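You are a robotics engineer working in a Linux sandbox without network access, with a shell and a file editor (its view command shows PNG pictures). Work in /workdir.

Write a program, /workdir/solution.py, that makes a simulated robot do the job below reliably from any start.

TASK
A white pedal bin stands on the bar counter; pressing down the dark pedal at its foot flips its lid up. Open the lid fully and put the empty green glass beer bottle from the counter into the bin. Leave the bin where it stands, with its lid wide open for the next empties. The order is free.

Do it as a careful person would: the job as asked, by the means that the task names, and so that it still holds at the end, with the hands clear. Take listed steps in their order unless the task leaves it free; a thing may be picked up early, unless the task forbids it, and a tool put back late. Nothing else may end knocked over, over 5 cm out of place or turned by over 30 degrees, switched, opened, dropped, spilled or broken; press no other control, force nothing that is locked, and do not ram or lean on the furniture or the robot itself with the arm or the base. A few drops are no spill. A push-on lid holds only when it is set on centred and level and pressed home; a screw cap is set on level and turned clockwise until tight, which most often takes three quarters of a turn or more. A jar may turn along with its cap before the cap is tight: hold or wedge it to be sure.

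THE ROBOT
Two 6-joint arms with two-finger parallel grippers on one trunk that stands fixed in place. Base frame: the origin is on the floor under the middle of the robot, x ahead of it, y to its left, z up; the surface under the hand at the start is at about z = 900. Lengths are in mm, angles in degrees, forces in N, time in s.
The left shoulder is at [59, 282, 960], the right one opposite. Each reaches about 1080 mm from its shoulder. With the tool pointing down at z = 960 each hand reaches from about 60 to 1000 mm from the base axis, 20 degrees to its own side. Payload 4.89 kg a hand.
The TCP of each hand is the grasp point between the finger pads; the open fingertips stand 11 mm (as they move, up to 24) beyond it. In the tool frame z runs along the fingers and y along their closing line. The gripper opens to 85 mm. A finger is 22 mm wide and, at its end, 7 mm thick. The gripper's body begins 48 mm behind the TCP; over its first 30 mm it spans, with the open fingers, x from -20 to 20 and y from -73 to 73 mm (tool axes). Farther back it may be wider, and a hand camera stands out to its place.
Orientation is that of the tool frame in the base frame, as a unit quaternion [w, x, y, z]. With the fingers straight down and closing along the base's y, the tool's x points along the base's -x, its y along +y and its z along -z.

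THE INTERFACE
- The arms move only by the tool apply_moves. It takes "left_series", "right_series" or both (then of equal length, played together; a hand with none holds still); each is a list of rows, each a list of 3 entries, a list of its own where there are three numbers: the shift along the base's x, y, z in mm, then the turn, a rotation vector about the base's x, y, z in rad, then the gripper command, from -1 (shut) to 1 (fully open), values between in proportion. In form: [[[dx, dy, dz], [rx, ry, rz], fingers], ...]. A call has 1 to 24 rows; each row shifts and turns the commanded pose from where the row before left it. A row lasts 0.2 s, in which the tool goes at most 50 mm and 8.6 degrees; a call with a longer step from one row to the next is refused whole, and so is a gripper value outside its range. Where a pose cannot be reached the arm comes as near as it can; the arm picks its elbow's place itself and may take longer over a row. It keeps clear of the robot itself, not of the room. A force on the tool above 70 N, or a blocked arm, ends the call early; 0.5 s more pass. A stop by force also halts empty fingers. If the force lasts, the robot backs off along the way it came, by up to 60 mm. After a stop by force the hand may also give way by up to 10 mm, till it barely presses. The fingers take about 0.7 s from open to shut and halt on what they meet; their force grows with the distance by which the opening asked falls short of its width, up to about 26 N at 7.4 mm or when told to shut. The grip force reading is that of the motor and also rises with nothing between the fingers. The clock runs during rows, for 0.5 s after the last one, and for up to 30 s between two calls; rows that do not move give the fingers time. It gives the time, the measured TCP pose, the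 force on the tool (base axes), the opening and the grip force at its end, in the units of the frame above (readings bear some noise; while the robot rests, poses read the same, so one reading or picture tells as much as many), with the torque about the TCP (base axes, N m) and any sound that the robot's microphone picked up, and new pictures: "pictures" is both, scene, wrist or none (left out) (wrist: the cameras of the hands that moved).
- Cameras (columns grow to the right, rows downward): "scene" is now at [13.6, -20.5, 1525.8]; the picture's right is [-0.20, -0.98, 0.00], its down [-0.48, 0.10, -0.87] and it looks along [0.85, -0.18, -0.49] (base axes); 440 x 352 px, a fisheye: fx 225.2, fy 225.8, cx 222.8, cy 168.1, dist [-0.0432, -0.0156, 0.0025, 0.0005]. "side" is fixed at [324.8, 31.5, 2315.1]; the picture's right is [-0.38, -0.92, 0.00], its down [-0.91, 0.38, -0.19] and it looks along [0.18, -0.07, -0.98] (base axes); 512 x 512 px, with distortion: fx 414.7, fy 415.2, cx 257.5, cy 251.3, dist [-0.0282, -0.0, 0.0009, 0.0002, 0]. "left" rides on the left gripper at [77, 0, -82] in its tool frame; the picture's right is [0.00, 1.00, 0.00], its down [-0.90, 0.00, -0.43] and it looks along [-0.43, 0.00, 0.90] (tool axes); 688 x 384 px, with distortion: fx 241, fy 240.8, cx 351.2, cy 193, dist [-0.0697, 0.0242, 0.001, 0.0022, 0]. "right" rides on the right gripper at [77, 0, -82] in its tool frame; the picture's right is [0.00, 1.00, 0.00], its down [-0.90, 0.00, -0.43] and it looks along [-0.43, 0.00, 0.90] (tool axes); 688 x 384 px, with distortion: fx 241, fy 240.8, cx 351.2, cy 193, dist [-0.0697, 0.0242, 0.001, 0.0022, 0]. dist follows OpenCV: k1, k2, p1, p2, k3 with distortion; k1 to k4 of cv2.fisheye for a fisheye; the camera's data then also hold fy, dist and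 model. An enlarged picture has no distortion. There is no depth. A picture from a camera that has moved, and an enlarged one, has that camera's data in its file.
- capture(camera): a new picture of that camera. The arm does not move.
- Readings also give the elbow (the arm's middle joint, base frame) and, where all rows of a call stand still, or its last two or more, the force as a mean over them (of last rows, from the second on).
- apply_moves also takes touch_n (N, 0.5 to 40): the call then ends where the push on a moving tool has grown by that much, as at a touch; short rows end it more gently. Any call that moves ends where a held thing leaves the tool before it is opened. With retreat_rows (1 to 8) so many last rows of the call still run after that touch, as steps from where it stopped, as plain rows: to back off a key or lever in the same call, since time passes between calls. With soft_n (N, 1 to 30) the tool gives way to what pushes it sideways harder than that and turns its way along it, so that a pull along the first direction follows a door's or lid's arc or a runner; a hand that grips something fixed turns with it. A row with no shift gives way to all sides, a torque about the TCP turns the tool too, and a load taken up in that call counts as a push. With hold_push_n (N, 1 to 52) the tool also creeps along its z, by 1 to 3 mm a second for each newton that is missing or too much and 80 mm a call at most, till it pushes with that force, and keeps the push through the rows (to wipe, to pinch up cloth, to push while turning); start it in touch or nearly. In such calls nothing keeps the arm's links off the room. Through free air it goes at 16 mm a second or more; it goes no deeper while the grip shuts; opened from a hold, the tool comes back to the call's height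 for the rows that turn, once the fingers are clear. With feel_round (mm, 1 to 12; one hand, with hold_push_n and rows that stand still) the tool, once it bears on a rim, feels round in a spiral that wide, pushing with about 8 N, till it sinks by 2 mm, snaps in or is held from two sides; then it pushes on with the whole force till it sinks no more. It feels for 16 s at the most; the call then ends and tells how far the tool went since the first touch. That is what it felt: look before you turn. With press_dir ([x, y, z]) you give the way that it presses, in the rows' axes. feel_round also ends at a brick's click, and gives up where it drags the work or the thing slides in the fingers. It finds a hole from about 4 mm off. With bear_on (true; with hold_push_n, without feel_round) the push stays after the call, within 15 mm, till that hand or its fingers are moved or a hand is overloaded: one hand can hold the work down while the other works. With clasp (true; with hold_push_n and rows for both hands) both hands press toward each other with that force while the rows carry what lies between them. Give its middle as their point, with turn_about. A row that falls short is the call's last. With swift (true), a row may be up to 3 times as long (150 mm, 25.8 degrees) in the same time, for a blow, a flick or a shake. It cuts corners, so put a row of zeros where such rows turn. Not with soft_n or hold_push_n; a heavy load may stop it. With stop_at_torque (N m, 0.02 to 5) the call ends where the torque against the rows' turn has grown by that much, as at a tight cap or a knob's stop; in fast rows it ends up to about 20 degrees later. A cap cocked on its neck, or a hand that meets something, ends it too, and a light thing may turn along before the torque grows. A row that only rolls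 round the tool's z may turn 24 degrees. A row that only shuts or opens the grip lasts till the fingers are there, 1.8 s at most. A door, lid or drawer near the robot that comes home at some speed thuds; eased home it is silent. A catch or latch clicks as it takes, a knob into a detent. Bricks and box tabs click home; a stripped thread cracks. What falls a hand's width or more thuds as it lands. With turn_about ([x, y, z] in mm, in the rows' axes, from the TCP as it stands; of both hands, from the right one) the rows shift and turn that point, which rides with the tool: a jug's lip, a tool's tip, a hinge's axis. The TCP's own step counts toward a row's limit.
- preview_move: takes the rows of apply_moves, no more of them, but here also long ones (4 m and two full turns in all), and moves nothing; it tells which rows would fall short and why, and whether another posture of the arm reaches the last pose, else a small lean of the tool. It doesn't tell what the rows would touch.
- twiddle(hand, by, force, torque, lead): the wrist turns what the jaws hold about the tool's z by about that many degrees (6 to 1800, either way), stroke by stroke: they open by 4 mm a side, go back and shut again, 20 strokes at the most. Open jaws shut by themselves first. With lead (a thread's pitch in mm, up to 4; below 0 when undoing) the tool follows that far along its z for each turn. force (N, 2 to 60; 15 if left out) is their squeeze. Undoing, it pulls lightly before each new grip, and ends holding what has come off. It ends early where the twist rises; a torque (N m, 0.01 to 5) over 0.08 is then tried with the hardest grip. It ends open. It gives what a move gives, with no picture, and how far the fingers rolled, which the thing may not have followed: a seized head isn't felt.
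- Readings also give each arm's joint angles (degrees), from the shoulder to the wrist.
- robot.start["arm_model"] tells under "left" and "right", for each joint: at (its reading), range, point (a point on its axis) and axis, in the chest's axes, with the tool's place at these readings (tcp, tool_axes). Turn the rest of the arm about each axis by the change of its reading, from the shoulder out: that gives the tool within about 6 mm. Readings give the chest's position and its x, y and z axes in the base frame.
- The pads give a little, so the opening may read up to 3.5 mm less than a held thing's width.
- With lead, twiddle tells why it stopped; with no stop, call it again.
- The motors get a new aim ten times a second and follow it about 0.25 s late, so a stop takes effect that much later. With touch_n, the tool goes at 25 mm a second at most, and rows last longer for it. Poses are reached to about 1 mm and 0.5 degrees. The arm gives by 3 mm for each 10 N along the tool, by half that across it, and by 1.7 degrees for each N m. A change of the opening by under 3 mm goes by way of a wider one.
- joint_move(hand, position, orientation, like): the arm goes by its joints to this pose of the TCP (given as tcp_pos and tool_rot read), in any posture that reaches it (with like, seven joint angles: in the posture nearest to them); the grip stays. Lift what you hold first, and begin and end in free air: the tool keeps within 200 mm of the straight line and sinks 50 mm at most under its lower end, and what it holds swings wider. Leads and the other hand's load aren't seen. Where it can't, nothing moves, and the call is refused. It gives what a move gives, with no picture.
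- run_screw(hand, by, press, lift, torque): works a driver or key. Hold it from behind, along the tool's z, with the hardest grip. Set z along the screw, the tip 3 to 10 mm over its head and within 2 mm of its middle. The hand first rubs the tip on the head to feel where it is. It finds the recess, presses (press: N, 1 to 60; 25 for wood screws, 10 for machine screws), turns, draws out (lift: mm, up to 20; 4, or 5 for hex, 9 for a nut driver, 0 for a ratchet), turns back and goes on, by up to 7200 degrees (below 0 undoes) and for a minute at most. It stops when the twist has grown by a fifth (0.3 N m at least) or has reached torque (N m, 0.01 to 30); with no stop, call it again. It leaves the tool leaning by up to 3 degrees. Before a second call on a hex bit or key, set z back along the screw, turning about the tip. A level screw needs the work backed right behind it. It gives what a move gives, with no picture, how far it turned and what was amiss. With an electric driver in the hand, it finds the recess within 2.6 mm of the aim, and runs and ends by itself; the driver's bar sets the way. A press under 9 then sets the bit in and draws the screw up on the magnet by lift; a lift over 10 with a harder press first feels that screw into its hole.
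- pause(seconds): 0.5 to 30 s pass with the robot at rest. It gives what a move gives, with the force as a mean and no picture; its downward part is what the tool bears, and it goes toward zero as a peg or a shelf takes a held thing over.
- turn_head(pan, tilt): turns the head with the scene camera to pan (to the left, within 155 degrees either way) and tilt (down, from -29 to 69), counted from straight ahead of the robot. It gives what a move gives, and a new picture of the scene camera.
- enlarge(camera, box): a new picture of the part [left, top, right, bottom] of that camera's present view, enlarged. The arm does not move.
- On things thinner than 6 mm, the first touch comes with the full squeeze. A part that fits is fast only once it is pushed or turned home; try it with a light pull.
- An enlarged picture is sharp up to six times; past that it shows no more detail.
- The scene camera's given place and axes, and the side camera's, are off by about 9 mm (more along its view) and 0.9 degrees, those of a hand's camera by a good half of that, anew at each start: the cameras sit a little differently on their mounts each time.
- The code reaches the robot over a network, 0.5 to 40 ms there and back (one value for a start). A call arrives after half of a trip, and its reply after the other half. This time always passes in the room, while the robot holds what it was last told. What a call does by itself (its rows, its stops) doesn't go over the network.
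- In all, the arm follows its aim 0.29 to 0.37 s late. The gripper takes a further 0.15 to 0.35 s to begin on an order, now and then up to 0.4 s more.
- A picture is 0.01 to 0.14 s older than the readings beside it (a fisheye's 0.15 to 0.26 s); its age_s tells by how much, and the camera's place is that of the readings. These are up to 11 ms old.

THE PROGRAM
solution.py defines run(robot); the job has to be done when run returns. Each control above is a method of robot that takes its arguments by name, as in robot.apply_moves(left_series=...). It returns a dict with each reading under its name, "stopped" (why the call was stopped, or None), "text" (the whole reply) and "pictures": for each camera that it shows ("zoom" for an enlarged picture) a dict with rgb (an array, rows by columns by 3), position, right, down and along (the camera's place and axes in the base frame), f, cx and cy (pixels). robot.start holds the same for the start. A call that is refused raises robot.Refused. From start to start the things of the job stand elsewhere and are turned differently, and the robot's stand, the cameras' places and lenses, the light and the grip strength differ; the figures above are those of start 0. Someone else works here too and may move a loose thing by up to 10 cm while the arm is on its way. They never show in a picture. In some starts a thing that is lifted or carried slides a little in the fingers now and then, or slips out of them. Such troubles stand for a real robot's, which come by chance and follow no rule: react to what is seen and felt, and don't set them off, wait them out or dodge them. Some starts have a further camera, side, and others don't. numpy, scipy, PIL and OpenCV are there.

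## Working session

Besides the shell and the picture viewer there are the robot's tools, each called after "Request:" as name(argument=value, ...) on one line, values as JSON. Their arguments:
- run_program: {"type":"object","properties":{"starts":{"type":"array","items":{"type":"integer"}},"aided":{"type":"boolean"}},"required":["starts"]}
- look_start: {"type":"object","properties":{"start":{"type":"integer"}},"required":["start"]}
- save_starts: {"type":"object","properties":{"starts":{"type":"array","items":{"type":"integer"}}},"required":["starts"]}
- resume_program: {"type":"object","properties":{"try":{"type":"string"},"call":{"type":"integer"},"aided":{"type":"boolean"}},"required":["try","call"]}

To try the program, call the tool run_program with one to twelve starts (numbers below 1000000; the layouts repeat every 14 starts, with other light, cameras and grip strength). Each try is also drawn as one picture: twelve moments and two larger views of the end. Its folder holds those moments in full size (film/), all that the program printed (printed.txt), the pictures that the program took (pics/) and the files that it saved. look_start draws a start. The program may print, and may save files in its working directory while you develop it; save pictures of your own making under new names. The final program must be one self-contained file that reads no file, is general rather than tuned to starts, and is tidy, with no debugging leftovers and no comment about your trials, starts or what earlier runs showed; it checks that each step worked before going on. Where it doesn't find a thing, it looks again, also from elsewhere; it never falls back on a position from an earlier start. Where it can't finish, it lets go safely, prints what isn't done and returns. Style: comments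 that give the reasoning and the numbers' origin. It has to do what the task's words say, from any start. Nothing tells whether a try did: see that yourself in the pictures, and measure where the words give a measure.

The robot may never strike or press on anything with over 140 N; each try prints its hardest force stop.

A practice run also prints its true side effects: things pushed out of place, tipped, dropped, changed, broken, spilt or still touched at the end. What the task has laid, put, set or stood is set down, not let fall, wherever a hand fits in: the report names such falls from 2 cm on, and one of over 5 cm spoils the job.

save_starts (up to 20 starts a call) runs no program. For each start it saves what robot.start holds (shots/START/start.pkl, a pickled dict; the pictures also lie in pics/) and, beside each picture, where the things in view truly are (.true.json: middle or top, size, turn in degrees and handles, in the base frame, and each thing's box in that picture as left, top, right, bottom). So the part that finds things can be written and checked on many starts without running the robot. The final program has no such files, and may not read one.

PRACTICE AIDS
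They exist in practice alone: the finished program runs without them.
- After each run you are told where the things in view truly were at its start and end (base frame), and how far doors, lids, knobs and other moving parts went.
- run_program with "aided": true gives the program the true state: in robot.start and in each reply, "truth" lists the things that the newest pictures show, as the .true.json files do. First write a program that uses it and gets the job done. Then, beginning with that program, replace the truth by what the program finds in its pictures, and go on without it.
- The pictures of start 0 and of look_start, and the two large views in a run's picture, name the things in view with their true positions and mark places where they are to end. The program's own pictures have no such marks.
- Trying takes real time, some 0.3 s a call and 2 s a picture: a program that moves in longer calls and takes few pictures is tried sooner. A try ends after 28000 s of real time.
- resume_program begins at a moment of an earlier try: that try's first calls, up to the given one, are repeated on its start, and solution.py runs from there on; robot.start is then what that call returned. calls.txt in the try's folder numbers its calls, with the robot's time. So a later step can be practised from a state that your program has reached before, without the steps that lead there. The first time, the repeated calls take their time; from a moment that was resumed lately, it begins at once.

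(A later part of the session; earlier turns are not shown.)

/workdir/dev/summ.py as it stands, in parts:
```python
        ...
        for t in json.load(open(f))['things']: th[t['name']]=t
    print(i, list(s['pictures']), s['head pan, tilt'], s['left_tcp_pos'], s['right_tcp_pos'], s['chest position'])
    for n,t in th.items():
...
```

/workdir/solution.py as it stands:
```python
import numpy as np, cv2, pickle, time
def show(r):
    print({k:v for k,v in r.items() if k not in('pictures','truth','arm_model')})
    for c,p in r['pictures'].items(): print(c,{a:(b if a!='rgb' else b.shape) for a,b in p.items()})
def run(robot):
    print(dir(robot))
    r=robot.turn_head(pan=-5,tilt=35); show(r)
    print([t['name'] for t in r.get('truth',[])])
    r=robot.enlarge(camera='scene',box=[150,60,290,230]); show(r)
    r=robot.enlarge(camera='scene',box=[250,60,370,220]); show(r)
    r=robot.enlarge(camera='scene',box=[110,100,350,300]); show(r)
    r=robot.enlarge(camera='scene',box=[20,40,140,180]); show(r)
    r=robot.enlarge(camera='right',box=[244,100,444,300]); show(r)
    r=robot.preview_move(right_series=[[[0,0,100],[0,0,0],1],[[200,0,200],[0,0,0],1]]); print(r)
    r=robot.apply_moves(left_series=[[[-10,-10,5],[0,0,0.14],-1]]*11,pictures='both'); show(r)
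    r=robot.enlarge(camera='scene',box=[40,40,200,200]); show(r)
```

View /workdir/dev/m.png

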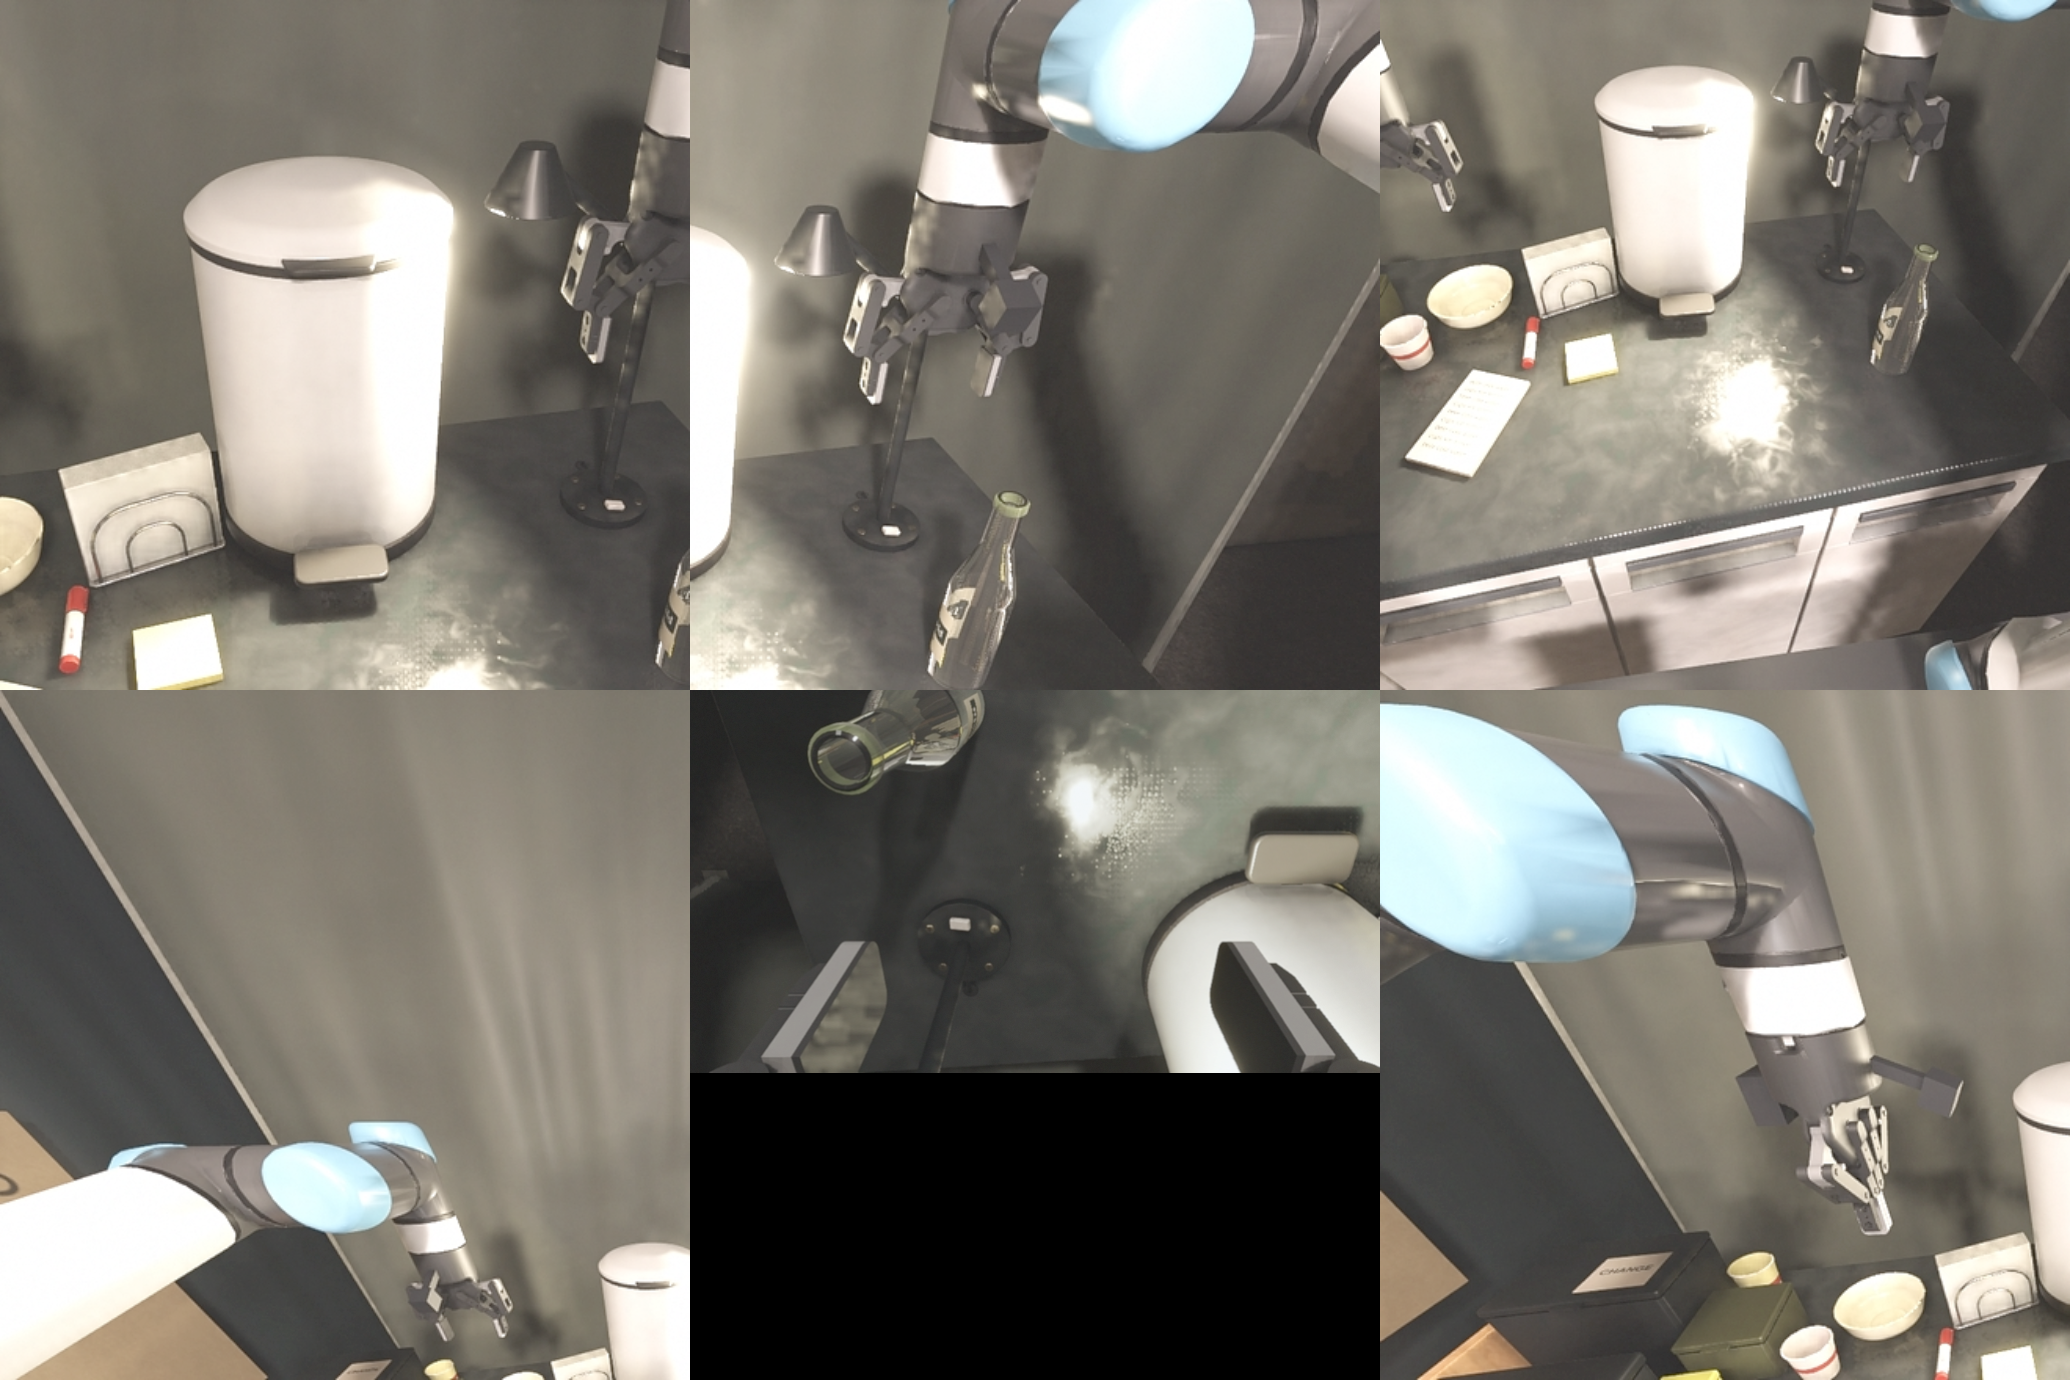

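```bash
cd /workdir; python3 -c "import torch" ; python3 -c "import sklearn"; python3 -c "import matplotlib; print('mpl')"; python3 -c "import numba"; which gcc; cat > dev/lib.py <<'E'
import numpy as np, cv2, json, pickle, glob
def load(path):
    p=json.load(open(path.replace('.png','.json')))
    for k in ('position','right','down','along','dist'):
        if k in p: p[k]=np.array(p[k],float)
    p['rgb']=cv2.imread(path)[:,:,::-1].copy()
    return p
def axes(p): return np.array([p['right'],p['down'],p['along']])
def project(p,X):
    c=(np.asarray(X,float)-p['position'])@axes(p).T
    z=np.maximum(c[...,2],1e-6); x=c[...,0]/z; y=c[...,1]/z
    m=p.get('model'); 
    if m=='fisheye':
        rr=np.hypot(c[...,0],c[...,1])+1e-9; t=np.arctan2(rr,c[...,2]); k=p['dist']
        td=t*(1+k[0]*t**2+k[1]*t**4+k[2]*t**6+k[3]*t**8); x=c[...,0]/rr*td; y=c[...,1]/rr*td
    elif m=='radial':
        k1,k2,p1,p2,k3=p['dist']; r2=x*x+y*y; g=1+k1*r2+k2*r2**2+k3*r2**3
        x,y=x*g+2*p1*x*y+p2*(r2+2*x*x), y*g+p1*(r2+2*y*y)+2*p2*x*y
    return np.stack([p['f']*x+p['cx'],p.get('fy',p['f'])*y+p['cy']],-1)
def ray(p,uv):
    uv=np.array(uv,float).reshape(-1,1,2); K=np.array([[p['f'],0,p['cx']],[0,p.get('fy',p['f']),p['cy']],[0,0,1]])
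    m=p.get('model')
    if m=='fisheye': n=cv2.fisheye.undistortPoints(uv,K,np.array(p['dist']))
    elif m=='radial': n=cv2.undistortPoints(uv,K,np.array(p['dist']))
    else: n=cv2.undistortPoints(uv,K,None)
    d=np.c_[n[:,0],np.ones(len(n))]@axes(p); return d/np.linalg.norm(d,axis=1)[:,None]
def hit(p,uv,axis,val):
    d=ray(p,uv); t=(val-p['position'][axis])/d[:,axis]; return p['position']+d*t[:,None]
def tri(obs):
    A=np.zeros((3,3));b=np.zeros(3)
    for p,uv in obs:
        d=ray(p,uv)[0]; M=np.eye(3)-np.outer(d,d); A+=M; b+=M@p['position']
    X=np.linalg.solve(A,b); return X.round(0),[np.round(np.linalg.norm(np.cross(X-p['position'],ray(p,uv)[0])),1) for p,uv in obs]
def start(i): return pickle.load(open(f'/workdir/shots/{i}/start.pkl','rb'))
def truth(i):
    th={}
    for f in glob.glob(f'/workdir/shots/{i%14}/pics/*.true.json'):
        for t in json.load(open(f))['things']: th[t['name']]=t
    return th
def bright(rgb,g=0.65): return (255*(rgb[:,:,::-1]/255.)**g).astype(np.uint8)
def mosaic(ims,cols,w,h,path,labels=None):
    out=[]
    for k,im in enumerate(ims):
        c=np.zeros((h,w,3),np.uint8); s=min(w/im.shape[1],h/im.shape[0]); im=cv2.resize(im,None,fx=s,fy=s,interpolation=cv2.INTER_CUBIC if s>1 else cv2.INTER_AREA)[:h,:w]; c[:im.shape[0],:im.shape[1]]=im
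        if labels is not None: cv2.putText(c,str(labels[k]),(3,16),0,0.55,(0,255,255),1,cv2.LINE_AA)
        out.append(c)
    while len(out)%cols: out.append(np.zeros((h,w,3),np.uint8))
    cv2.imwrite(path,np.vstack([np.hstack(out[k:k+cols]) for k in range(0,len(out),cols)]))
E
cat > dev/geo1.py <<'E'
from lib import *
R='/workdir/runs/002_start13/pics/'
a=load(R+'002_zoom.png'); b=load(R+'003_zoom.png'); c=load(R+'004_zoom.png'); e=load(R+'006_zoom.png'); g=load(R+'009_zoom.png')
s=440/690
print('switch',hit(a,[614*s,505*s],2,922),hit(b,[(891-690)*s,530*s],2,922),hit(e,[960-690,924-690],2,922))
print('counter back right corner',hit(a,[661*s,402*s],2,900),'front right',hit(c,[(2065-1380)*s,425*s],2,900), 'front', hit(c,[10*s,580*s],2,900))
print('wall foot corner',hit(b,[(1150-690)*s,670*s],2,0))
print('pedal',hit(a,np.array([[295,553],[383,544],[388,572],[295,582]])*s,2,944))
print('pedal',hit(e,np.array([[1255-690,835-690],[1358-690,835-690],[1348-690,884-690],[1245-690,882-690]]),2,944))
print('lamp base',hit(e,np.array([[916-690,940-690],[1011-690,940-690],[963-690,899-690],[964-690,945-690]]),2,912))
for x in (690,700,710,720): print('shade',x,hit(a,np.array([[485,203],[575,200],[518,143],[558,143]])*s,0,x).round().tolist())
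print('left cam box',hit(g,np.array([[1963-1380,1081-690],[1948-1380,1117-690],[1935-1380,1066-690],[1735-1380,1076-690],[1758-1380,1124-690],[1875-1380,1062-690],[1724-1380,968-690],[1855-1380,958-690]])*s,0,402.6).round()-[402.6,170,1284.9])
s5=start(5)['pictures']['side']; k=512/660
print('shade top view',hit(s5,np.array([[1681-1320,503],[1651-1320,507],[1711-1320,507]])*k,2,1300), 'elbow',hit(s5,np.array([[1665-1320,622]])*k,2,1250))
s1=start(1)['pictures']['side']
print('wall top edge st1',hit(s1,np.array([[815-660,295]])*k,2,0))
s0=start(0)['pictures']['side']
print('wall foot st0',hit(s0,np.array([[537,173]])*k,2,0))
E
cd dev; python3 geo1.py
```

```text
switch [[ 720.62548423 -370.66746726  922.        ]] [[ 722.48568432 -371.89646878  922.        ]] [[ 684.19479283 -371.3508673   922.        ]]
counter back right corner [[ 970.33261793 -532.97290556  900.        ]] front right [[ 372.7297869  -575.53874216  900.        ]] front [[258.21732606 311.81076028 900.        ]]
wall foot corner [[ 1.18744249e+03 -1.41443436e+03  2.27373675e-13]]
pedal [[ 6.46745668e+02 -2.72097261e-01  9.44000000e+02]
 [ 6.52526915e+02 -9.28049820e+01  9.44000000e+02]
 [ 6.10054841e+02 -9.29959543e+01  9.44000000e+02]
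 [ 6.04078826e+02  8.44175892e-01  9.44000000e+02]]
pedal [[ 578.8021628  -100.16144215  944.        ]
 [ 578.920451     -9.94138325  944.        ]
 [ 627.26779562   -4.8859359   944.        ]
 [ 625.06019305 -100.26442116  944.        ]]
lamp base [[ 710.5896426  -422.28913763  912.        ]
 [ 710.74673381 -321.04109883  912.        ]
 [ 660.62050892 -368.04889377  912.        ]
 [ 717.09648397 -371.66475123  912.        ]]
shade 690 [[690.0, -178.0, 1290.0], [690.0, -257.0, 1291.0], [690.0, -201.0, 1339.0], [690.0, -235.0, 1339.0]]
shade 700 [[700.0, -181.0, 1287.0], [700.0, -261.0, 1287.0], [700.0, -204.0, 1337.0], [700.0, -238.0, 1336.0]]
shade 710 [[710.0, -183.0, 1284.0], [710.0, -264.0, 1284.0], [710.0, -207.0, 1334.0], [710.0, -242.0, 1333.0]]
shade 720 [[720.0, -186.0, 1280.0], [720.0, -268.0, 1281.0], [720.0, -210.0, 1332.0], [720.0, -245.0, 1331.0]]
left cam box [[  0.4 -95.  112.1]
 [  0.4 -78.   85.1]
 [  0.4 -77.  124.1]
 [  0.4  64.  120.1]
 [  0.4  62.   84.1]
 [  0.4 -35.  128.1]
 [  0.4  42.  189.1]
 [  0.4 -40.  193.1]]
shade top view [[ 689.4667561  -228.47311887 1300.        ]
 [ 656.64626551 -248.07316543 1300.        ]
 [ 726.10881308 -217.90152296 1300.        ]] elbow [[ 729.96821531 -371.78126813 1250.        ]]
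wall top edge st1 [[ 1091.07482735 -1410.83755543     0.        ]]
wall foot st0 [[ 1040.07082198 -1312.06822014     0.        ]]Traceback (most recent call last):
  File "<string>", line 1, in <module>
    import torch
ModuleNotFoundError: No module named 'torch'
Traceback (most recent call last):
  File "<string>", line 1, in <module>
    import sklearn
ModuleNotFoundError: No module named 'sklearn'
Traceback (most recent call last):
  File "<string>", line 1, in <module>
    import matplotlib; print('mpl')
    ^^^^^^^^^^^^^^^^^
ModuleNotFoundError: No module named 'matplotlib'
Traceback (most recent call last):
  File "<string>", line 1, in <module>
    import numba
ModuleNotFoundError: No module named 'numba'
which: no gcc in (/usr/local/sbin:/usr/local/bin:/usr/sbin:/usr/bin:/sbin:/bin)
```

```bash
cd /workdir/dev; cat > core.py <<'E'
import numpy as np
from scipy.optimize import minimize
from scipy.spatial.transform import Rotation

UP = np.array([0.0, 0.0, 1.0])
COUNTER = 900.0
BIN_R, BIN_TOP, BIN_FLOOR = 125.0, 1245.0, 930.0
LID_R, LID_THICK, LID_OPEN = 130.0, 34.0, 94.0
PEDAL_AT, PEDAL_TOP = 155.0, 944.0
BOTTLE_H = 228.0
BASE = np.array([60.0, 420.0, 960.0])
UPPER, FORE, SIDE, WRIST, TOOL = 425.0, 392.0, 138.0, 100.0, 242.0
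Q_LOW = np.radians([-100, -70, 14, -55, 22, -168])
Q_HIGH = np.radians([110, 100, 152, 250, 158, 168])
MIRROR = {'left': np.array([1.0, 1, 1]), 'right': np.array([1.0, -1, 1])}


def unit(v):
    return v / np.maximum(np.linalg.norm(v, axis=-1, keepdims=True), 1e-9)

def dot(a, b):
    return (a * b).sum(-1)

def heading(angle):
    angle = np.asarray(angle, float)
    return np.stack([np.cos(angle), np.sin(angle), 0 * angle], -1)

def links(hand, q):
    q1, q2, q3, q4, q5, q6 = np.moveaxis(np.asarray(q, float), -1, 0)[..., None]
    out = heading(-q1[..., 0]); inward = np.cross(out, UP)
    elbow = BASE + UPPER * (np.sin(q2) * out + np.cos(q2) * UP)
    wrist = elbow + FORE * (np.sin(q2 + q3) * out + np.cos(q2 + q3) * UP)
    pitch = q2 + q3 - q4
    link = np.cos(pitch) * out - np.sin(pitch) * UP
    z = np.sin(q5) * (-np.sin(pitch) * out - np.cos(pitch) * UP) + np.cos(q5) * inward
    x = -np.cos(q6) * link + np.sin(q6) * np.cross(z, link)
    tcp = wrist + SIDE * inward + WRIST * link + TOOL * z
    m = MIRROR[hand]
    x, z = x * m, z * m
    return tcp * m, np.stack([x, np.cross(z, x), z], -1), elbow * m, wrist * m, inward * m, link * m

def joints_for(hand, pos, rot):
    m = MIRROR[hand]
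    x, z = rot[..., 0] * m, rot[..., 2] * m
    w = pos * m - TOOL * z - BASE
    with np.errstate(invalid='ignore', divide='ignore'):
        q1 = np.arctan2(-w[..., 1], w[..., 0]) - np.arcsin(SIDE / np.hypot(w[..., 0], w[..., 1]))
        out = heading(-q1); inward = np.cross(out, UP)
        q5 = np.arccos(np.clip(dot(z, inward), -1, 1))
        pitch = np.arctan2(-dot(z, out), -z[..., 2])
        link = np.cos(pitch)[..., None] * out - np.sin(pitch)[..., None] * UP
        w = w - WRIST * link
        r, h = dot(w, out), w[..., 2]
        q3 = np.arccos((r * r + h * h - UPPER ** 2 - FORE ** 2) / (2 * UPPER * FORE))
        q2 = np.arctan2(r, h) - np.arctan2(FORE * np.sin(q3), UPPER + FORE * np.cos(q3))
        q4 = (q2 + q3 - pitch + np.pi / 2) % (2 * np.pi) - np.pi / 2
        q6 = np.arctan2(dot(x, np.cross(z, link)), -dot(x, link))
    return np.stack([q1, q2, q3, q4, q5, q6], -1)

def in_range(q):
    return ((q >= Q_LOW) & (q <= Q_HIGH)).all(-1)

def hand_balls(opening):
    half = opening / 2
    balls = [(0, s * y, z, r) for s in (-1, 1) for y, z, r in
             ((half + 2, 12, 12), (half + 5, -8, 13), (half + 14, -32, 16), (33 + half / 2, -58, 20))]
    balls += [(0, 0, -70, 26), (80, 0, -102, 25), (55, 0, -114, 18), (-45, 0, -102, 27)]
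    balls += [(0, 0, z, 43) for z in (-108, -138, -168, -198, -228, -260)]
    return np.array(balls, float)

BOTTLE_BALLS = np.array([(12, 34), (45, 32), (80, 32), (115, 31), (150, 24), (185, 18), (215, 16)], float)

def arm_balls(hand, q, tool):
    tcp, rot, elbow, wrist, inward, link = links(hand, q)
    shoulder = BASE * MIRROR[hand]
    pts = [shoulder + t * (elbow - shoulder) + SIDE * inward for t in (0.4, 0.7)]
    pts += [elbow + s * inward for s in (20, 85, 150)]
    pts += [elbow + t * (wrist - elbow) + 7 * inward for t in (0.2, 0.36, 0.5, 0.63, 0.76, 0.88)]
    pts += [wrist + s * inward for s in (-10, 35, 85)]
    pts += [wrist + SIDE * inward + s * link for s in (-18, 20, 60)]
    radii = [56, 56, 64, 64, 64, 52, 46, 46, 45, 44, 44] + [44] * 6
    held = tcp[..., None, :] + tool[:, :3] @ np.swapaxes(rot, -1, -2)
    return np.concatenate([np.stack(pts, -2), held], -2), np.r_[radii, tool[:, 3]]

def to_rod(p, a, b):
    a, b = np.asarray(a, float), np.asarray(b, float)
    p, d = p - a, b - a
    t = np.clip(p @ d / max(d @ d, 1e-9), 0, 1)
    p = p - t[..., None] * d
    return np.sqrt(np.einsum('...i,...i', p, p))

def to_slab(*excess):
    inside = np.minimum(np.maximum.reduce(excess), 0)
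    return np.sqrt(sum(np.maximum(e, 0) ** 2 for e in excess)) + inside

class Room:
    def __init__(self, bin_xy, facing, lamp):
        self.bin, self.facing, self.lamp = np.r_[bin_xy, 0.0], facing, lamp
        self.lid = (0.0,)
        self.bottle = None
        self.clutter = np.zeros((0, 7))
    def gap(self, p, pedal=True):
        f = heading(self.facing); s = np.cross(UP, f)
        d = p - self.bin
        u, v, z = d @ f, d @ s, d[..., 2]
        r = np.hypot(u, v)
        parts = [to_slab(z - COUNTER, 180 - p[..., 0]), self.bin[0] + 255 - p[..., 0],
                 to_slab(np.abs(r - BIN_R + 2) - 4, z - BIN_TOP),
                 to_slab(np.abs(u + BIN_R + 3) - 10, np.abs(v) - 38, np.abs(z - 1236) - 24)]
        if pedal:
            parts.append(to_slab(np.abs(u - 150) - 26, np.abs(v) - 46, z - PEDAL_TOP))
        for angle in np.radians(self.lid):
            a = (u + BIN_R) * np.cos(angle) + (z - 1249) * np.sin(angle)
            b = (z - 1249) * np.cos(angle) - (u + BIN_R) * np.sin(angle)
            parts.append(to_slab(np.hypot(a - BIN_R, v) - LID_R + 8, np.abs(b - 12) - 10) - 8)
            parts.append(to_slab(np.abs(a - 258) - 14, np.abs(v) - 40, np.abs(b) - 6))
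        rods = [((-60, 0, 800), (-60, 0, 1500), 45), ((-40, 0, 1550), (-40, 0, 1550), 160)]
        if self.lamp is not None:
            x, y = self.lamp
            rods += [((x + 20, y, 880), (x + 20, y, 880), 60), ((x + 30, y, 900), (x + 30, y, 1250), 20), ((x + 30, y, 1250), (x + 10, y + 150, 1325), 20),
                     ((x + 10, y + 150, 1295), (x + 10, y + 150, 1300), 48)]
        if self.bottle is not None:
            foot, axis = self.bottle
            rods += [(foot + 20 * axis, foot + 120 * axis, 33), (foot + 120 * axis, foot + 215 * axis, 19)]
        rods += [(c[:3], c[3:6], c[6]) for c in self.clutter]
        parts += [to_rod(p, a, b) - radius for a, b, radius in rods]
        return np.minimum.reduce(parts)

class Mover:
    """Clearance of one arm."""
    def __init__(self, hand, room, other, opening, hold=None, max_lean=40):
        self.hand, self.room, self.hold, self.max_lean = hand, room, hold, max_lean
        self.tool = hand_balls(opening)
        if hold is not None:
            foot, axis = hold
            self.tool = np.vstack([self.tool, np.c_[foot + BOTTLE_BALLS[:, :1] * axis, BOTTLE_BALLS[:, 1]]])
        self.other, self.other_r = other
    def gaps(self, q, pedal=True):
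        p, r = arm_balls(self.hand, q, self.tool)
        g = self.room.gap(p, pedal)
        d2 = dot(p, p)[..., None] - 2 * p @ self.other.T + dot(self.other, self.other)
        g = np.minimum(g, (np.sqrt(np.maximum(d2, 0)) - self.other_r - 15).min(-1))
        own = np.linalg.norm(p[..., 17:, None, :] - p[..., None, [0, 1, 6, 7, 8, 9, 10], :], axis=-1) - 46
        g[..., 17:] = np.minimum(g[..., 17:], own.min(-1) + 10)
        return g - r
    def lean(self, q):
        if self.hold is None: return np.zeros(np.shape(q)[:-1])
        return np.degrees(np.arccos(np.clip(links(self.hand, q)[1][..., 2, :] @ self.hold[1], -1, 1)))
    def clearance(self, q, pedal=True):
        ok = in_range(q)
        g = np.full(ok.shape, -99.0)
        g[ok] = np.where(self.lean(q[ok]) <= self.max_lean, self.gaps(q[ok], pedal).min(-1), -99)
        return g

REACH = np.array([700, 700, 500, 350, 300, 110.0])

def between(a, b, step=15.0):
    n = int(np.linalg.norm((b - a) * REACH) / step) + 1
    return a + np.linspace(0, 1, n + 1)[1:, None] * (b - a)

def resample(path, n):
    s = np.r_[0, np.cumsum(np.linalg.norm(np.diff(path, axis=0) * REACH, axis=1) + 1e-9)]
    t = np.linspace(0, s[-1], n)
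    return np.stack([np.interp(t, s, c) for c in np.transpose(path)], -1)

def search(mover, a, b, margin, rng, tries=1500):
    if mover.clearance(between(a, b)).min() >= margin:
        return np.array([a, b])
    trees = [([a], [-1]), ([b], [-1])]
    def grow(tree, goal, most):
        nodes, parents = tree
        k = np.argmin((((np.array(nodes) - goal) * REACH) ** 2).sum(1))
        line = between(nodes[k], goal)
        free = mover.clearance(line[:most]) >= margin
        n = len(free) if free.all() else np.argmin(free)
        for i in range((n - 1) % 4, n, 4):
            nodes.append(line[i]); parents.append(k); k = len(nodes) - 1
        return n, n == len(line)
    def trace(tree):
        k, out = len(tree[0]) - 1, []
        while k >= 0:
            out.append(tree[0][k]); k = tree[1][k]
        return out
    for i in range(tries):
        near, far = trees[i % 2], trees[1 - i % 2]
        seed = near[0][rng.integers(len(near[0]))]
        pos, rot = links(mover.hand, seed)[:2]
        scale = rng.choice([0.3, 1.0, 2.0])
        goal = joints_for(mover.hand, pos + scale * (rng.normal(0, 70, 3) + 30 * UP), Rotation.from_rotvec(scale * rng.normal(0, 0.22, 3)).as_matrix() @ rot)
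        if not in_range(goal):
            goal = np.clip(seed + scale * rng.normal(0, 70, 6) / REACH, Q_LOW, Q_HIGH)
        if grow(near, goal, 16)[0] and grow(far, near[0][-1], 60)[1]:
            return np.array(trace(trees[0])[::-1] + trace(trees[1]))
    return None

def shorten(mover, path, margin):
    out, i = [path[0]], 0
    while i < len(path) - 1:
        j = len(path) - 1
        while j > i + 1 and mover.clearance(between(path[i], path[j])).min() < margin:
            j -= max(1, (j - i) // 4)
        out.append(path[j]); i = j
    return np.array(out)

def relax(mover, path, want=45.0, iters=60):
    length = np.linalg.norm(np.diff(path, axis=0) * REACH, axis=1).sum()
    n = int(np.clip(length / 28, 6, 60))
    path = resample(path, n) * REACH
    probes = np.vstack([np.zeros(6), 0.5 * np.eye(6)])
    def cost(x):
        path[1:-1] = x.reshape(-1, 6)
        q = (path[1:-1, None] + probes) / REACH
        c = (np.maximum(want - mover.gaps(q), 0) ** 3).sum(-1) / 40 + (mover.lean(q) / 4) ** 2
        d = np.diff(path, axis=0)
        grad = (c[:, 1:] - c[:, :1]) / 0.5 - 2 * np.diff(d, axis=0)
        return c[:, 0].sum() + (d ** 2).sum(), grad.ravel()
    bounds = np.tile(np.c_[Q_LOW * REACH, Q_HIGH * REACH], (n - 2, 1))
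    res = minimize(cost, path[1:-1].ravel().copy(), jac=True, method='L-BFGS-B', bounds=bounds, options={'maxiter': iters})
    path[1:-1] = res.x.reshape(-1, 6)
    return path / REACH

def route(mover, a, b, rng, margins=(25, 12)):
    ends = mover.clearance(np.array([a, b])).min()
    for margin in margins:
        margin = min(margin, ends - 2)
        path = search(mover, a, b, margin, rng)
        if path is not None:
            path = shorten(mover, path, margin)
            smooth = relax(mover, path)
            if mover.clearance(resample(smooth, 200)).min() >= margin - 3:
                return smooth
            return path
    return None

def tool_axes(azimuth, tilt, roll=0.0):
    """Tool leaning from straight down toward `azimuth`; at roll 0 its camera is underneath."""
    azimuth, tilt, roll = (np.radians(a)[..., None] for a in np.broadcast_arrays(azimuth, tilt, roll))
    h = heading(azimuth[..., 0])
    z = np.sin(tilt) * h - np.cos(tilt) * UP
    x = -np.cos(tilt) * h - np.sin(tilt) * UP
    x = np.cos(roll) * x + np.sin(roll) * np.cross(z, x)
    return np.stack([x, np.cross(z, x), z], -1)

def grid(*axes):
    return [a.ravel() for a in np.meshgrid(*axes, indexing='ij')]
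E
cat > t_plan.py <<'E'
from core import *
from lib import truth
import time, sys
q=np.radians([17.7,-8.3,76.4,68.2,90,105.8]); t,R=links('left',q)[:2]; print(t,Rotation.from_matrix(R).as_quat(),np.degrees(joints_for('left',t,R)))
q=np.radians([17.7,-8.3,76.4,98.2,60,-105.8]); t,R=links('right',q)[:2]; print(np.degrees(joints_for('right',t,R)))
def room_of(i):
    th=truth(i); b=th['pedal bin']; l=th['pedal bin lid']
    d=np.array(l['handles'][0])-l['pivot']
    room=Room(b['centre'][:2],np.arctan2(d[1],d[0]),th['bar lamp switch']['centre'][:2])
    room.bottle=(np.r_[th['empty beer bottle']['centre'][:2],900.],UP)
    n=th['paper napkins']; h=heading(np.radians(n['yaw']))*60; c=np.array(n['centre'])
    room.clutter=np.array([np.r_[c[:2]+k*h[:2],900,c[:2]+k*h[:2],1005,32] for k in (-1,0,1)]+[[380,520,930,700,520,930,110]])
    return room
def park(hand):
    m=MIRROR[hand]
    return joints_for(hand,np.array([350,400,1330.])*m,tool_axes(0,0))
OTHER={'left':'right','right':'left'}
if __name__=='__main__':
  rng=np.random.default_rng(0)
  for i in range(14):
    room=room_of(i); print('layout',i,room.bin[:2],round(np.degrees(room.facing)))
    for hand in ('left','right'):
        oth=arm_balls(OTHER[hand],park(OTHER[hand]),hand_balls(85))
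        room.lid=(0,30,60,94)
        mv=Mover(hand,room,oth,0)
        az,ti,ro,off=grid(np.arange(0,360,15),[15,25,35,45,55],np.arange(0,360,30),[-25,0,25])
        R=tool_axes(az,ti,ro); f=heading(room.facing)
        tip=room.bin+f*158+np.cross(UP,f)*off[:,None]
        cs=[]
        for z in (920,945,990):
            qq=joints_for(hand,tip+z*UP-24*R[...,2],R); ok=in_range(qq); c=np.full(len(qq),-99.)
            g=mv.gaps(qq[ok],pedal=False); g[:,[17,18,21,22]]+=20; c[ok]=g.min(-1); cs.append(c)
        c=np.min(cs,0); k=np.argmax(np.minimum(c,40)-ti*0.1-abs(off)*0.1)
        s=f'  {hand}: pedal {c[k]:.0f} az{az[k]} t{ti[k]} r{ro[k]} o{off[k]} |'
        room.lid=(94,); bottle=room.bottle; room.bottle=None
        for al in (-30,-15,0,15,30):
            R0=tool_axes(0,al); hold=(R0.T@(-205*UP),R0.T@UP)
            az=np.arange(0,360,10.); R=tool_axes(az,al)
            cp=Mover(hand,room,oth,70).clearance(joints_for(hand,bottle[0]+205*UP+0*R[...,2],R)).max()
            az,dx,dy=grid(np.arange(0,360,10.),np.arange(-60,61,20),np.arange(-60,61,20)); R=tool_axes(az,al)
            qq=joints_for(hand,room.bin+np.c_[dx,dy,0*dx+BIN_FLOOR+205],R)
            ok=in_range(qq); c=np.full(len(qq),-99.); c[ok]=Mover(hand,room,oth,45,hold).gaps(qq[ok])[:,:-7].min(-1) ; c=np.minimum(c,119-30-np.hypot(dx,dy))
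            s+=f' a{al}: {cp:.0f}/{c.max():.0f}'
        room.bottle=bottle
        print(s)
E
time python3 t_plan.py
```

```text
[ 401.75894714  166.07347567 1284.93457255] [-6.95285584e-01  7.18733049e-01 -7.68722089e-04  4.13049278e-04] [ 17.7  -8.3  76.4  68.2  90.  105.8]
[  17.7   -8.3   76.4   98.2   60.  -105.8]
layout 0 [728. -83.] 6
  left: pedal 19 az270 t55 r300 o25 | a-30: 114/27 a-15: 118/6 a0: 113/-13 a15: 118/-1 a30: 114/11
  right: pedal 1 az90 t55 r60 o-25 | a-30: 114/12 a-15: 118/9 a0: 110/-5 a15: 118/3 a30: 114/9
layout 1 [ 802. -164.] 92
  left: pedal 37 az255 t35 r30 o0 | a-30: 113/9 a-15: 117/-20 a0: 118/-99 a15: 117/-14 a30: 113/-15
  right: pedal -11 az0 t25 r0 o25 | a-30: 114/-5 a-15: 118/-5 a0: 118/-19 a15: 118/-9 a30: 114/-11
layout 2 [ 751. -100.] 180
  left: pedal 38 az0 t35 r0 o0 | a-30: 57/38 a-15: -99/29 a0: -99/-5 a15: -99/14 a30: 57/29
  right: pedal 38 az0 t35 r0 o0 | a-30: 116/15 a-15: 91/5 a0: 74/-5 a15: 91/2 a30: 116/4
layout 3 [583. -82.] 173
  left: pedal 35 az45 t45 r150 o25 | a-30: 65/39 a-15: 54/30 a0: 50/29 a15: 65/31 a30: 88/30
  right: pedal 37 az15 t35 r60 o0 | a-30: 65/35 a-15: 54/30 a0: 50/29 a15: 65/31 a30: 87/30
layout 4 [ 745. -100.] 180
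  left: pedal 36 az315 t35 r0 o-25 | a-30: 45/38 a-15: 36/30 a0: 29/2 a15: 45/16 a30: 67/29
  right: pedal 34 az330 t45 r90 o-25 | a-30: 45/15 a-15: 36/7 a0: 29/-5 a15: 45/3 a30: 67/4
layout 5 [701. -82.] 3
  left: pedal 10 az270 t45 r30 o25 | a-30: 93/21 a-15: 87/12 a0: 38/1 a15: 87/9 a30: 99/19
  right: pedal -7 az105 t55 r0 o-25 | a-30: 96/4 a-15: 88/9 a0: 72/-5 a15: 94/7 a30: 112/3
layout 6 [713. -50.] 180
  left: pedal 37 az330 t35 r30 o-25 | a-30: 74/39 a-15: 63/30 a0: 58/29 a15: 73/31 a30: 81/30
  right: pedal 30 az300 t55 r150 o-25 | a-30: 74/15 a-15: 64/9 a0: 58/-4 a15: 73/5 a30: 96/8
layout 7 [ 659. -100.] 180
  left: pedal 38 az0 t35 r0 o0 | a-30: 51/39 a-15: 48/30 a0: -99/29 a15: 49/31 a30: 51/30
  right: pedal 38 az345 t35 r0 o0 | a-30: 114/39 a-15: 117/30 a0: 91/29 a15: 117/31 a30: 114/30
layout 8 [772. -85.] 174
  left: pedal 35 az300 t45 r300 o-25 | a-30: 51/38 a-15: 41/29 a0: 35/-9 a15: 50/7 a30: 73/29
  right: pedal 22 az285 t55 r120 o-25 | a-30: 51/6 a-15: 41/2 a0: 35/-0 a15: 50/3 a30: 73/-4
layout 9 [ 698. -100.] 180
  left: pedal 30 az285 t45 r270 o-25 | a-30: 70/39 a-15: 58/30 a0: 55/26 a15: 71/31 a30: 88/30
  right: pedal 30 az75 t45 r90 o25 | a-30: 72/24 a-15: 58/14 a0: 55/2 a15: 71/10 a30: 96/14
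layout 10 [ 752. -100.] 180
  left: pedal 38 az0 t35 r0 o0 | a-30: 69/38 a-15: 71/29 a0: -99/-5 a15: 71/9 a30: 81/29
  right: pedal 38 az0 t35 r0 o0 | a-30: 99/22 a-15: 95/12 a0: 73/2 a15: 99/10 a30: 109/13
layout 11 [ 545. -106.] 104
  left: pedal 38 az270 t35 r0 o0 | a-30: -23/39 a-15: -99/30 a0: -99/29 a15: -99/31 a30: -23/30
  right: pedal 30 az315 t55 r150 o25 | a-30: 36/19 a-15: 22/0 a0: -18/-9 a15: 31/-8 a30: 57/7
layout 12 [737. -50.] 180
  left: pedal 35 az300 t45 r330 o-25 | a-30: 105/39 a-15: 95/30 a0: 87/26 a15: 96/31 a30: 107/30
  right: pedal 32 az60 t45 r30 o25 | a-30: 108/20 a-15: 96/12 a0: 93/4 a15: 109/9 a30: 112/13
layout 13 [757. -50.] 180
  left: pedal 38 az0 t35 r0 o0 | a-30: 78/39 a-15: 55/30 a0: -99/13 a15: 55/31 a30: 78/30
  right: pedal 38 az345 t35 r0 o0 | a-30: 116/15 a-15: 108/9 a0: 88/1 a15: 106/3 a30: 116/4
real	0m15.541s
user	0m13.814s
sys	0m1.763s
```

```bash
cd /workdir/dev; cat > job0.py <<'E'

OTHER = {'left': 'right', 'right': 'left'}

class Job:
    def __init__(self, robot):
        self.robot, self.now = robot, robot.start
        self.grip = {'left': 85.0, 'right': 85.0}
        self.rng = np.random.default_rng(0)
    def call(self, name, **args):
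        reply = getattr(self.robot, name)(**args)
        if 'left_tcp_pos' in reply: self.now = reply
        return reply
    def pose(self, hand):
        w, x, y, z = self.now[hand + '_tool_rot']
        return np.array(self.now[hand + '_tcp_pos'], float), Rotation.from_quat([x, y, z, w]).as_matrix()
    def joints(self, hand):
        return joints_for(hand, *self.pose(hand))
    def mover(self, hand, opening=None, **kw):
        o = OTHER[hand]
        return Mover(hand, self.room, arm_balls(o, self.joints(o), hand_balls(self.grip[o])), self.grip[hand] if opening is None else opening, **kw)
    def trace(self, hand, pos, rot, pace=40.0, **options):
        step = np.maximum(np.linalg.norm(np.diff(pos, axis=0), axis=1), 330 * Rotation.from_matrix(rot[1:] @ np.swapaxes(rot[:-1], 1, 2)).magnitude())
        s = np.r_[0, np.cumsum(step + 1e-6)]
        turn = Slerp(s, Rotation.from_matrix(rot))
        cuts = np.linspace(0, s[-1], int(s[-1] / pace / 22) + 2)
        for a, b in zip(cuts, cuts[1:]):
            weights = np.r_[0.3, 0.7, np.ones(max(int(np.ceil((b - a) / pace)) - 2, 0)), 0.7, 0.3]
            at = np.minimum(a + (b - a) * np.cumsum(weights) / weights.sum(), s[-1])
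            p0, r0 = self.pose(hand)
            p = np.vstack([p0, np.stack([np.interp(at, s, c) for c in pos.T], -1)])
            r = Rotation.concatenate([Rotation.from_matrix(r0), turn(at)])
            rows = [[d.tolist(), w.tolist(), self.grip[hand] / 42.5 - 1] for d, w in zip(np.diff(p, axis=0), (r[1:] * r[:-1].inv()).as_rotvec())]
            reply = self.call('apply_moves', **{hand + '_series': rows}, **options)
            err = np.linalg.norm(self.pose(hand)[0] - p[-1])
            if reply['stopped'] or err > 8:
                print('  stop', hand, reply['stopped'], round(err), self.now[hand + '_force'])
                return False
        return True
    def follow(self, hand, path, **options):
        return self.trace(hand, *links(hand, resample(path, 300))[:2], **options)
    def line(self, hand, pos, rot=None, **options):
        p, r = self.pose(hand)
        return self.trace(hand, np.array([p, pos]), np.array([r, r if rot is None else rot]), **options)
    def fingers(self, hand, opening):
        self.grip[hand] = opening
        self.call('apply_moves', **{hand + '_series': [[[0, 0, 0], [0, 0, 0], opening / 42.5 - 1]] * 5})
        return self.now[hand + '_grip_width']
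    def go(self, mover, goal, **options):
        path = route(mover, self.joints(mover.hand), goal, self.rng)
        print('  route', None if path is None else (len(path), mover.clearance(resample(path, 200)).min().round(), mover.lean(path).max().round()))
        assert path is not None
        return self.follow(mover.hand, path, **options)

def park(hand):
    return joints_for(hand,np.array([350,400,1330.])*MIRROR[hand],tool_axes(0,0))

def run(robot):
    J = Job(robot)
    th = {t['name']: t for t in robot.start['truth']}
    b=th['pedal bin']; l=th['pedal bin lid']
    d=np.array(l['handles'][0])-l['pivot']
    room=J.room=Room(b['centre'][:2],np.arctan2(d[1],d[0]),th['bar lamp switch']['centre'][:2])
    room.bottle=(np.r_[th['empty beer bottle']['centre'][:2],900.],UP)
    n=th['paper napkins']; h=heading(np.radians(n['yaw']))*60; c=np.array(n['centre'])
    room.clutter=np.array([np.r_[c[:2]+k*h[:2],900,c[:2]+k*h[:2],1005,32] for k in (-1,0,1)]+[[380,520,930,700,520,930,110]])
    def state(tag):
        t={t['name']: t for t in J.now.get('truth',[])}
        print(tag, J.now['time_s'], [(k,v.get('now'),v['centre'],v.get('tilt')) for k,v in t.items() if 'bin' in k or 'beer' in k or k=='pedal'])
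    for hand in OTHER:
        J.line(hand, J.pose(hand)[0] + 100 * UP)
        J.go(J.mover(hand), park(hand))
    J.call('turn_head',pan=-8,tilt=28)
    hand='left'
    J.fingers(hand,0)
    room.lid=(0,30,60,94)
    mv=J.mover(hand)
    az,ti,ro,off=grid(np.arange(0,360,15),[15,25,35,45,55],np.arange(0,360,30),[-25,0,25])
    R=tool_axes(az,ti,ro); f=heading(room.facing)
    tip=room.bin+f*158+np.cross(UP,f)*off[:,None]
    cs=[]
    for z in (920,945,990):
        qq=joints_for(hand,tip+z*UP-24*R[...,2],R); ok=in_range(qq); c=np.full(len(qq),-99.)
        g=mv.gaps(qq[ok],pedal=False); g[:,[17,18,21,22]]+=20; c[ok]=g.min(-1); cs.append(c)
    c=np.min(cs,0); k=np.argmax(np.minimum(c,40)-ti*0.1-abs(off)*0.1)
    room.lid=(0,)
    J.go(mv,qq[k],pictures='both')
    J.line(hand,J.pose(hand)[0]-60*UP,touch_n=2,pace=5); print('touch',J.pose(hand)[0]+24*R[k,:,2]); state('touch')
    for i in range(14):
        J.call('apply_moves',left_series=[[[0,0,-1],[0,0,0],-1]]*3,touch_n=20,pictures='scene')
        print((J.pose(hand)[0]+24*R[k,:,2]).round(1),J.now['left_force'],J.now['stopped'],[ (k,v) for k,v in J.now.items() if 'sound' in k or 'hear' in k]); state('')
        if J.now['left_force'][2]>30: break
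    J.line(hand,links(hand,qq[k])[0],pace=8,pictures='scene'); state('lifted')
    J.call('pause',seconds=3); J.call('enlarge',camera='scene',box=[140,30,320,230]); 
    room.lid=(94,)
    J.go(mv,park(hand),pictures='scene'); state('parked')
    hand='right'
    foot=room.bottle[0]
    # side look at the bottle and the lamp
    for p,az in ((foot+[-130,-60,170],30),):
        R=tool_axes(az,50); J.go(J.mover(hand),joints_for(hand,p,R),pictures='wrist')
    al=15
    R0=tool_axes(0,al); hold=(R0.T@(-205*UP),R0.T@UP)
    R=tool_axes(10,al)
    J.go(J.mover(hand),joints_for(hand,foot+205*UP-90*R[:,2],R),pictures='wrist')
    J.line(hand,foot+205*UP,pace=15,pictures='wrist')
    print('width',J.fingers(hand,0),J.now['right_finger_force'],J.now['right_force'])
    room.bottle=None
    J.line(hand,foot+250*UP,pace=12,pictures='both'); state('lifted'); r=J.call('pause',seconds=1); print(r['text'])
    mv=J.mover(hand,30,hold=hold)
    az,dx,dy=grid(np.arange(0,360,10.),np.arange(-60,61,20),np.arange(-60,61,20)); R=tool_axes(az,al)
    c=np.minimum(*[mv.clearance(joints_for(hand,room.bin+np.c_[dx,dy,0*dx+z+205],R)) for z in (960,1040)]); k=np.argmax(c-np.hypot(dx,dy)*.01); print('place',c[k],az[k],dx[k],dy[k])
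    J.go(mv,joints_for(hand,room.bin+[dx[k],dy[k],1040+205],R[k]),pace=25,pictures='both'); state('in')
    J.line(hand,J.pose(hand)[0]-135*UP,pace=5,touch_n=3,pictures='both'); state('down'); print(J.now['text'])
    J.fingers(hand,55)
    J.line(hand,J.pose(hand)[0]-70*R[k,:,2],pace=12,pictures='both'); state('released')
    J.go(J.mover(hand),park(hand),pictures='both'); state('end')
E
sed -i 's/^from scipy.spatial.transform import Rotation$/from scipy.spatial.transform import Rotation, Slerp/' core.py; cat core.py job0.py > ../solution.py
```

```text
(no output)
```

Request:
run_program(starts=[7], aided=true)

```text
start 7: the program crashed; ended at 49 s after 26 calls; force stops 0; side effects: none; picture: runs/003_start7/film.png
truly, at the start (base frame, mm): pedal bin lid middle [658.0, -100.0, 1263.0], turned to -0.0 degrees (shut 0.0, open 94.0); empty beer bottle middle [420.0, -336.0, 1014.0], turned -61.0 degrees; pedal bin middle [659.0, -100.0, 1072.0], turned -90.0 degrees; paper cup middle [480.0, 352.0, 933.0], turned -90.0 degrees; cream bowl middle [576.0, 276.0, 928.0], turned -90.0 degrees; olive money case lid middle [536.0, 471.0, 979.0], turned to -0.0 degrees (shut 0.0, open 95.0); paper napkins middle [596.0, 100.0, 966.0], turned -70.0 degrees; marker pen middle [486.0, 166.0, 909.0], turned 5.0 degrees; pedal middle [509.0, -100.0, 939.0], turned to -0.0 degrees (shut 0.0, open 6.0); yellow token tin lid middle [375.0, 479.0, 969.0], turned to -0.0 degrees (shut 0.0, open 95.0); olive money case middle [537.0, 471.0, 935.0], turned -86.0 degrees; order pad middle [350.0, 227.0, 904.0], turned -110.0 degrees; napkin holder middle [596.0, 100.0, 947.0], turned -70.0 degrees; bar lamp switch middle [690.0, -421.0, 919.0],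 turned to 10.0 degrees (shut -10.0, open 10.0); yellow token tin middle [376.0, 479.0, 930.0], turned -86.0 degrees; paper cup middle [660.0, 505.0, 943.0], turned -90.0 degrees
truly, at the end (base frame, mm): pedal bin lid middle [658.0, -100.0, 1263.0], turned to -0.0 degrees (shut 0.0, open 94.0); empty beer bottle middle [420.0, -336.0, 1014.0], turned -61.0 degrees; pedal bin middle [659.0, -100.0, 1072.0], turned -90.0 degrees; yellow token tin lid middle [375.0, 479.0, 969.0], turned to -0.0 degrees (shut 0.0, open 95.0); cash box lid middle [341.0, 637.0, 1005.0], turned to -0.0 degrees (shut 0.0, open 100.0); olive money case lid middle [536.0, 471.0, 979.0], turned to -0.0 degrees (shut 0.0, open 95.0); yellow token tin middle [376.0, 479.0, 930.0], turned -86.0 degrees; cash box key middle [250.0, 587.0, 969.0], turned to -0.0 degrees (shut 0.0, open 90.0); paper cup middle [480.0, 352.0, 933.0], turned -90.0 degrees
truly, parts that move: pedal bin lid turns from 0 (shut) to 94 (open) degrees: -0 at the start, -0 to 68.3 on the way, -0 at the end; olive money case lid turns from 0 (shut) to 95 (open) degrees: -0 at the start, -0 to -0 on the way, -0 at the end; pedal turns from 0 (shut) to 6 (open) degrees: -0 at the start, -0 to 6.5 on the way, -0 at the end; yellow token tin lid turns from 0 (shut) to 95 (open) degrees: -0 at the start, -0 to -0 on the way, -0 at the end; bar lamp switch turns from -10 (shut) to 10 (open) degrees: 10 at the start, 10 to 10 on the way, 10 at the end; cash box lid turns from 0 (shut) to 100 (open) degrees: -0 at the start, -0 to -0 on the way, -0 at the end; cash box key turns from 0 (shut) to 90 (open) degrees: -0 at the start, -0 to -0 on the way, -0 at the end
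501.8 -99.3 920.3] [1.7, -0.8, 7.2] None []
 33.6 [('pedal bin lid', 68.2, [750.0, -100.0, 1371.0], None), ('empty beer bottle', None, [420.0, -336.0, 1014.0], 0), ('pedal bin', None, [659.0, -100.0, 1072.0], 0), ('pedal', 6.5, [510.0, -100.0, 911.0], None)]
[501.8 -99.3 920.2] [-0.7, 1.6, 11.8] None []
 34.8 [('pedal bin lid', 68.2, [750.0, -100.0, 1371.0], None), ('empty beer bottle', None, [420.0, -336.0, 1014.0], 0), ('pedal bin', None, [659.0, -100.0, 1072.0], 0), ('pedal', 6.5, [510.0, -100.0, 911.0], None)]
[501.7 -99.3 920.1] [-0.6, 2.3, 18.6] None []
 36.1 [('pedal bin lid', 68.2, [750.0, -100.0, 1371.0], None), ('empty beer bottle', None, [420.0, -336.0, 1014.0], 0), ('pedal bin', None, [659.0, -100.0, 1072.0], 0), ('pedal', 6.5, [510.0, -100.0, 911.0], None)]
[501.6 -99.3 920. ] [-0.5, 2.7, 23.3] None []
 37.3 [('pedal bin lid', 68.3, [750.0, -100.0, 1371.0], None), ('empty beer bottle', None, [420.0, -336.0, 1014.0], 0), ('pedal bin', None, [659.0, -100.0, 1072.0], 0), ('pedal', 6.5, [510.0, -100.0, 911.0], None)]
  stop left None 12 [0.5, -0.8, 0.1]
lifted 40.1 [('pedal bin lid', -0.0, [658.0, -100.0, 1263.0], None), ('empty beer bottle', None, [420.0, -336.0, 1014.0], 0), ('pedal bin', None, [659.0, -100.0, 1072.0], 0), ('pedal', -0.0, [509.0, -100.0, 939.0], None)]
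  route (46, np.float64(26.0), np.float64(0.0))
parked 49.1 [('pedal bin lid', -0.0, [658.0, -100.0, 1263.0], None), ('empty beer bottle', None, [420.0, -336.0, 1014.0], 0), ('pedal bin', None, [659.0, -100.0, 1072.0], 0)]
Traceback (most recent call last):
  File "solution.py", line 345, in run
    R=tool_axes(az,50); J.go(J.mover(hand),joints_for(hand,p,R),pictures='wrist')
                        ~~~~^^^^^^^^^^^^^^^^^^^^^^^^^^^^^^^^^^^^^^^^^^^^^^^^^^^^^
  File "solution.py", line 294, in go
    path = route(mover, self.joints(mover.hand), goal, self.rng)
  File "solution.py", line 226, in route
    path = search(mover, a, b, margin, rng)
  File "solution.py", line 167, in search
    if mover.clearance(between(a, b)).min() >= margin:
                       ~~~~~~~^^^^^^
  File "solution.py", line 158, in between
    n = int(np.linalg.norm((b - a) * REACH) / step) + 1
        ~~~^^^^^^^^^^^^^^^^^^^^^^^^^^^^^^^^^^^^^^^^
ValueError: cannot convert float NaN to integer
```

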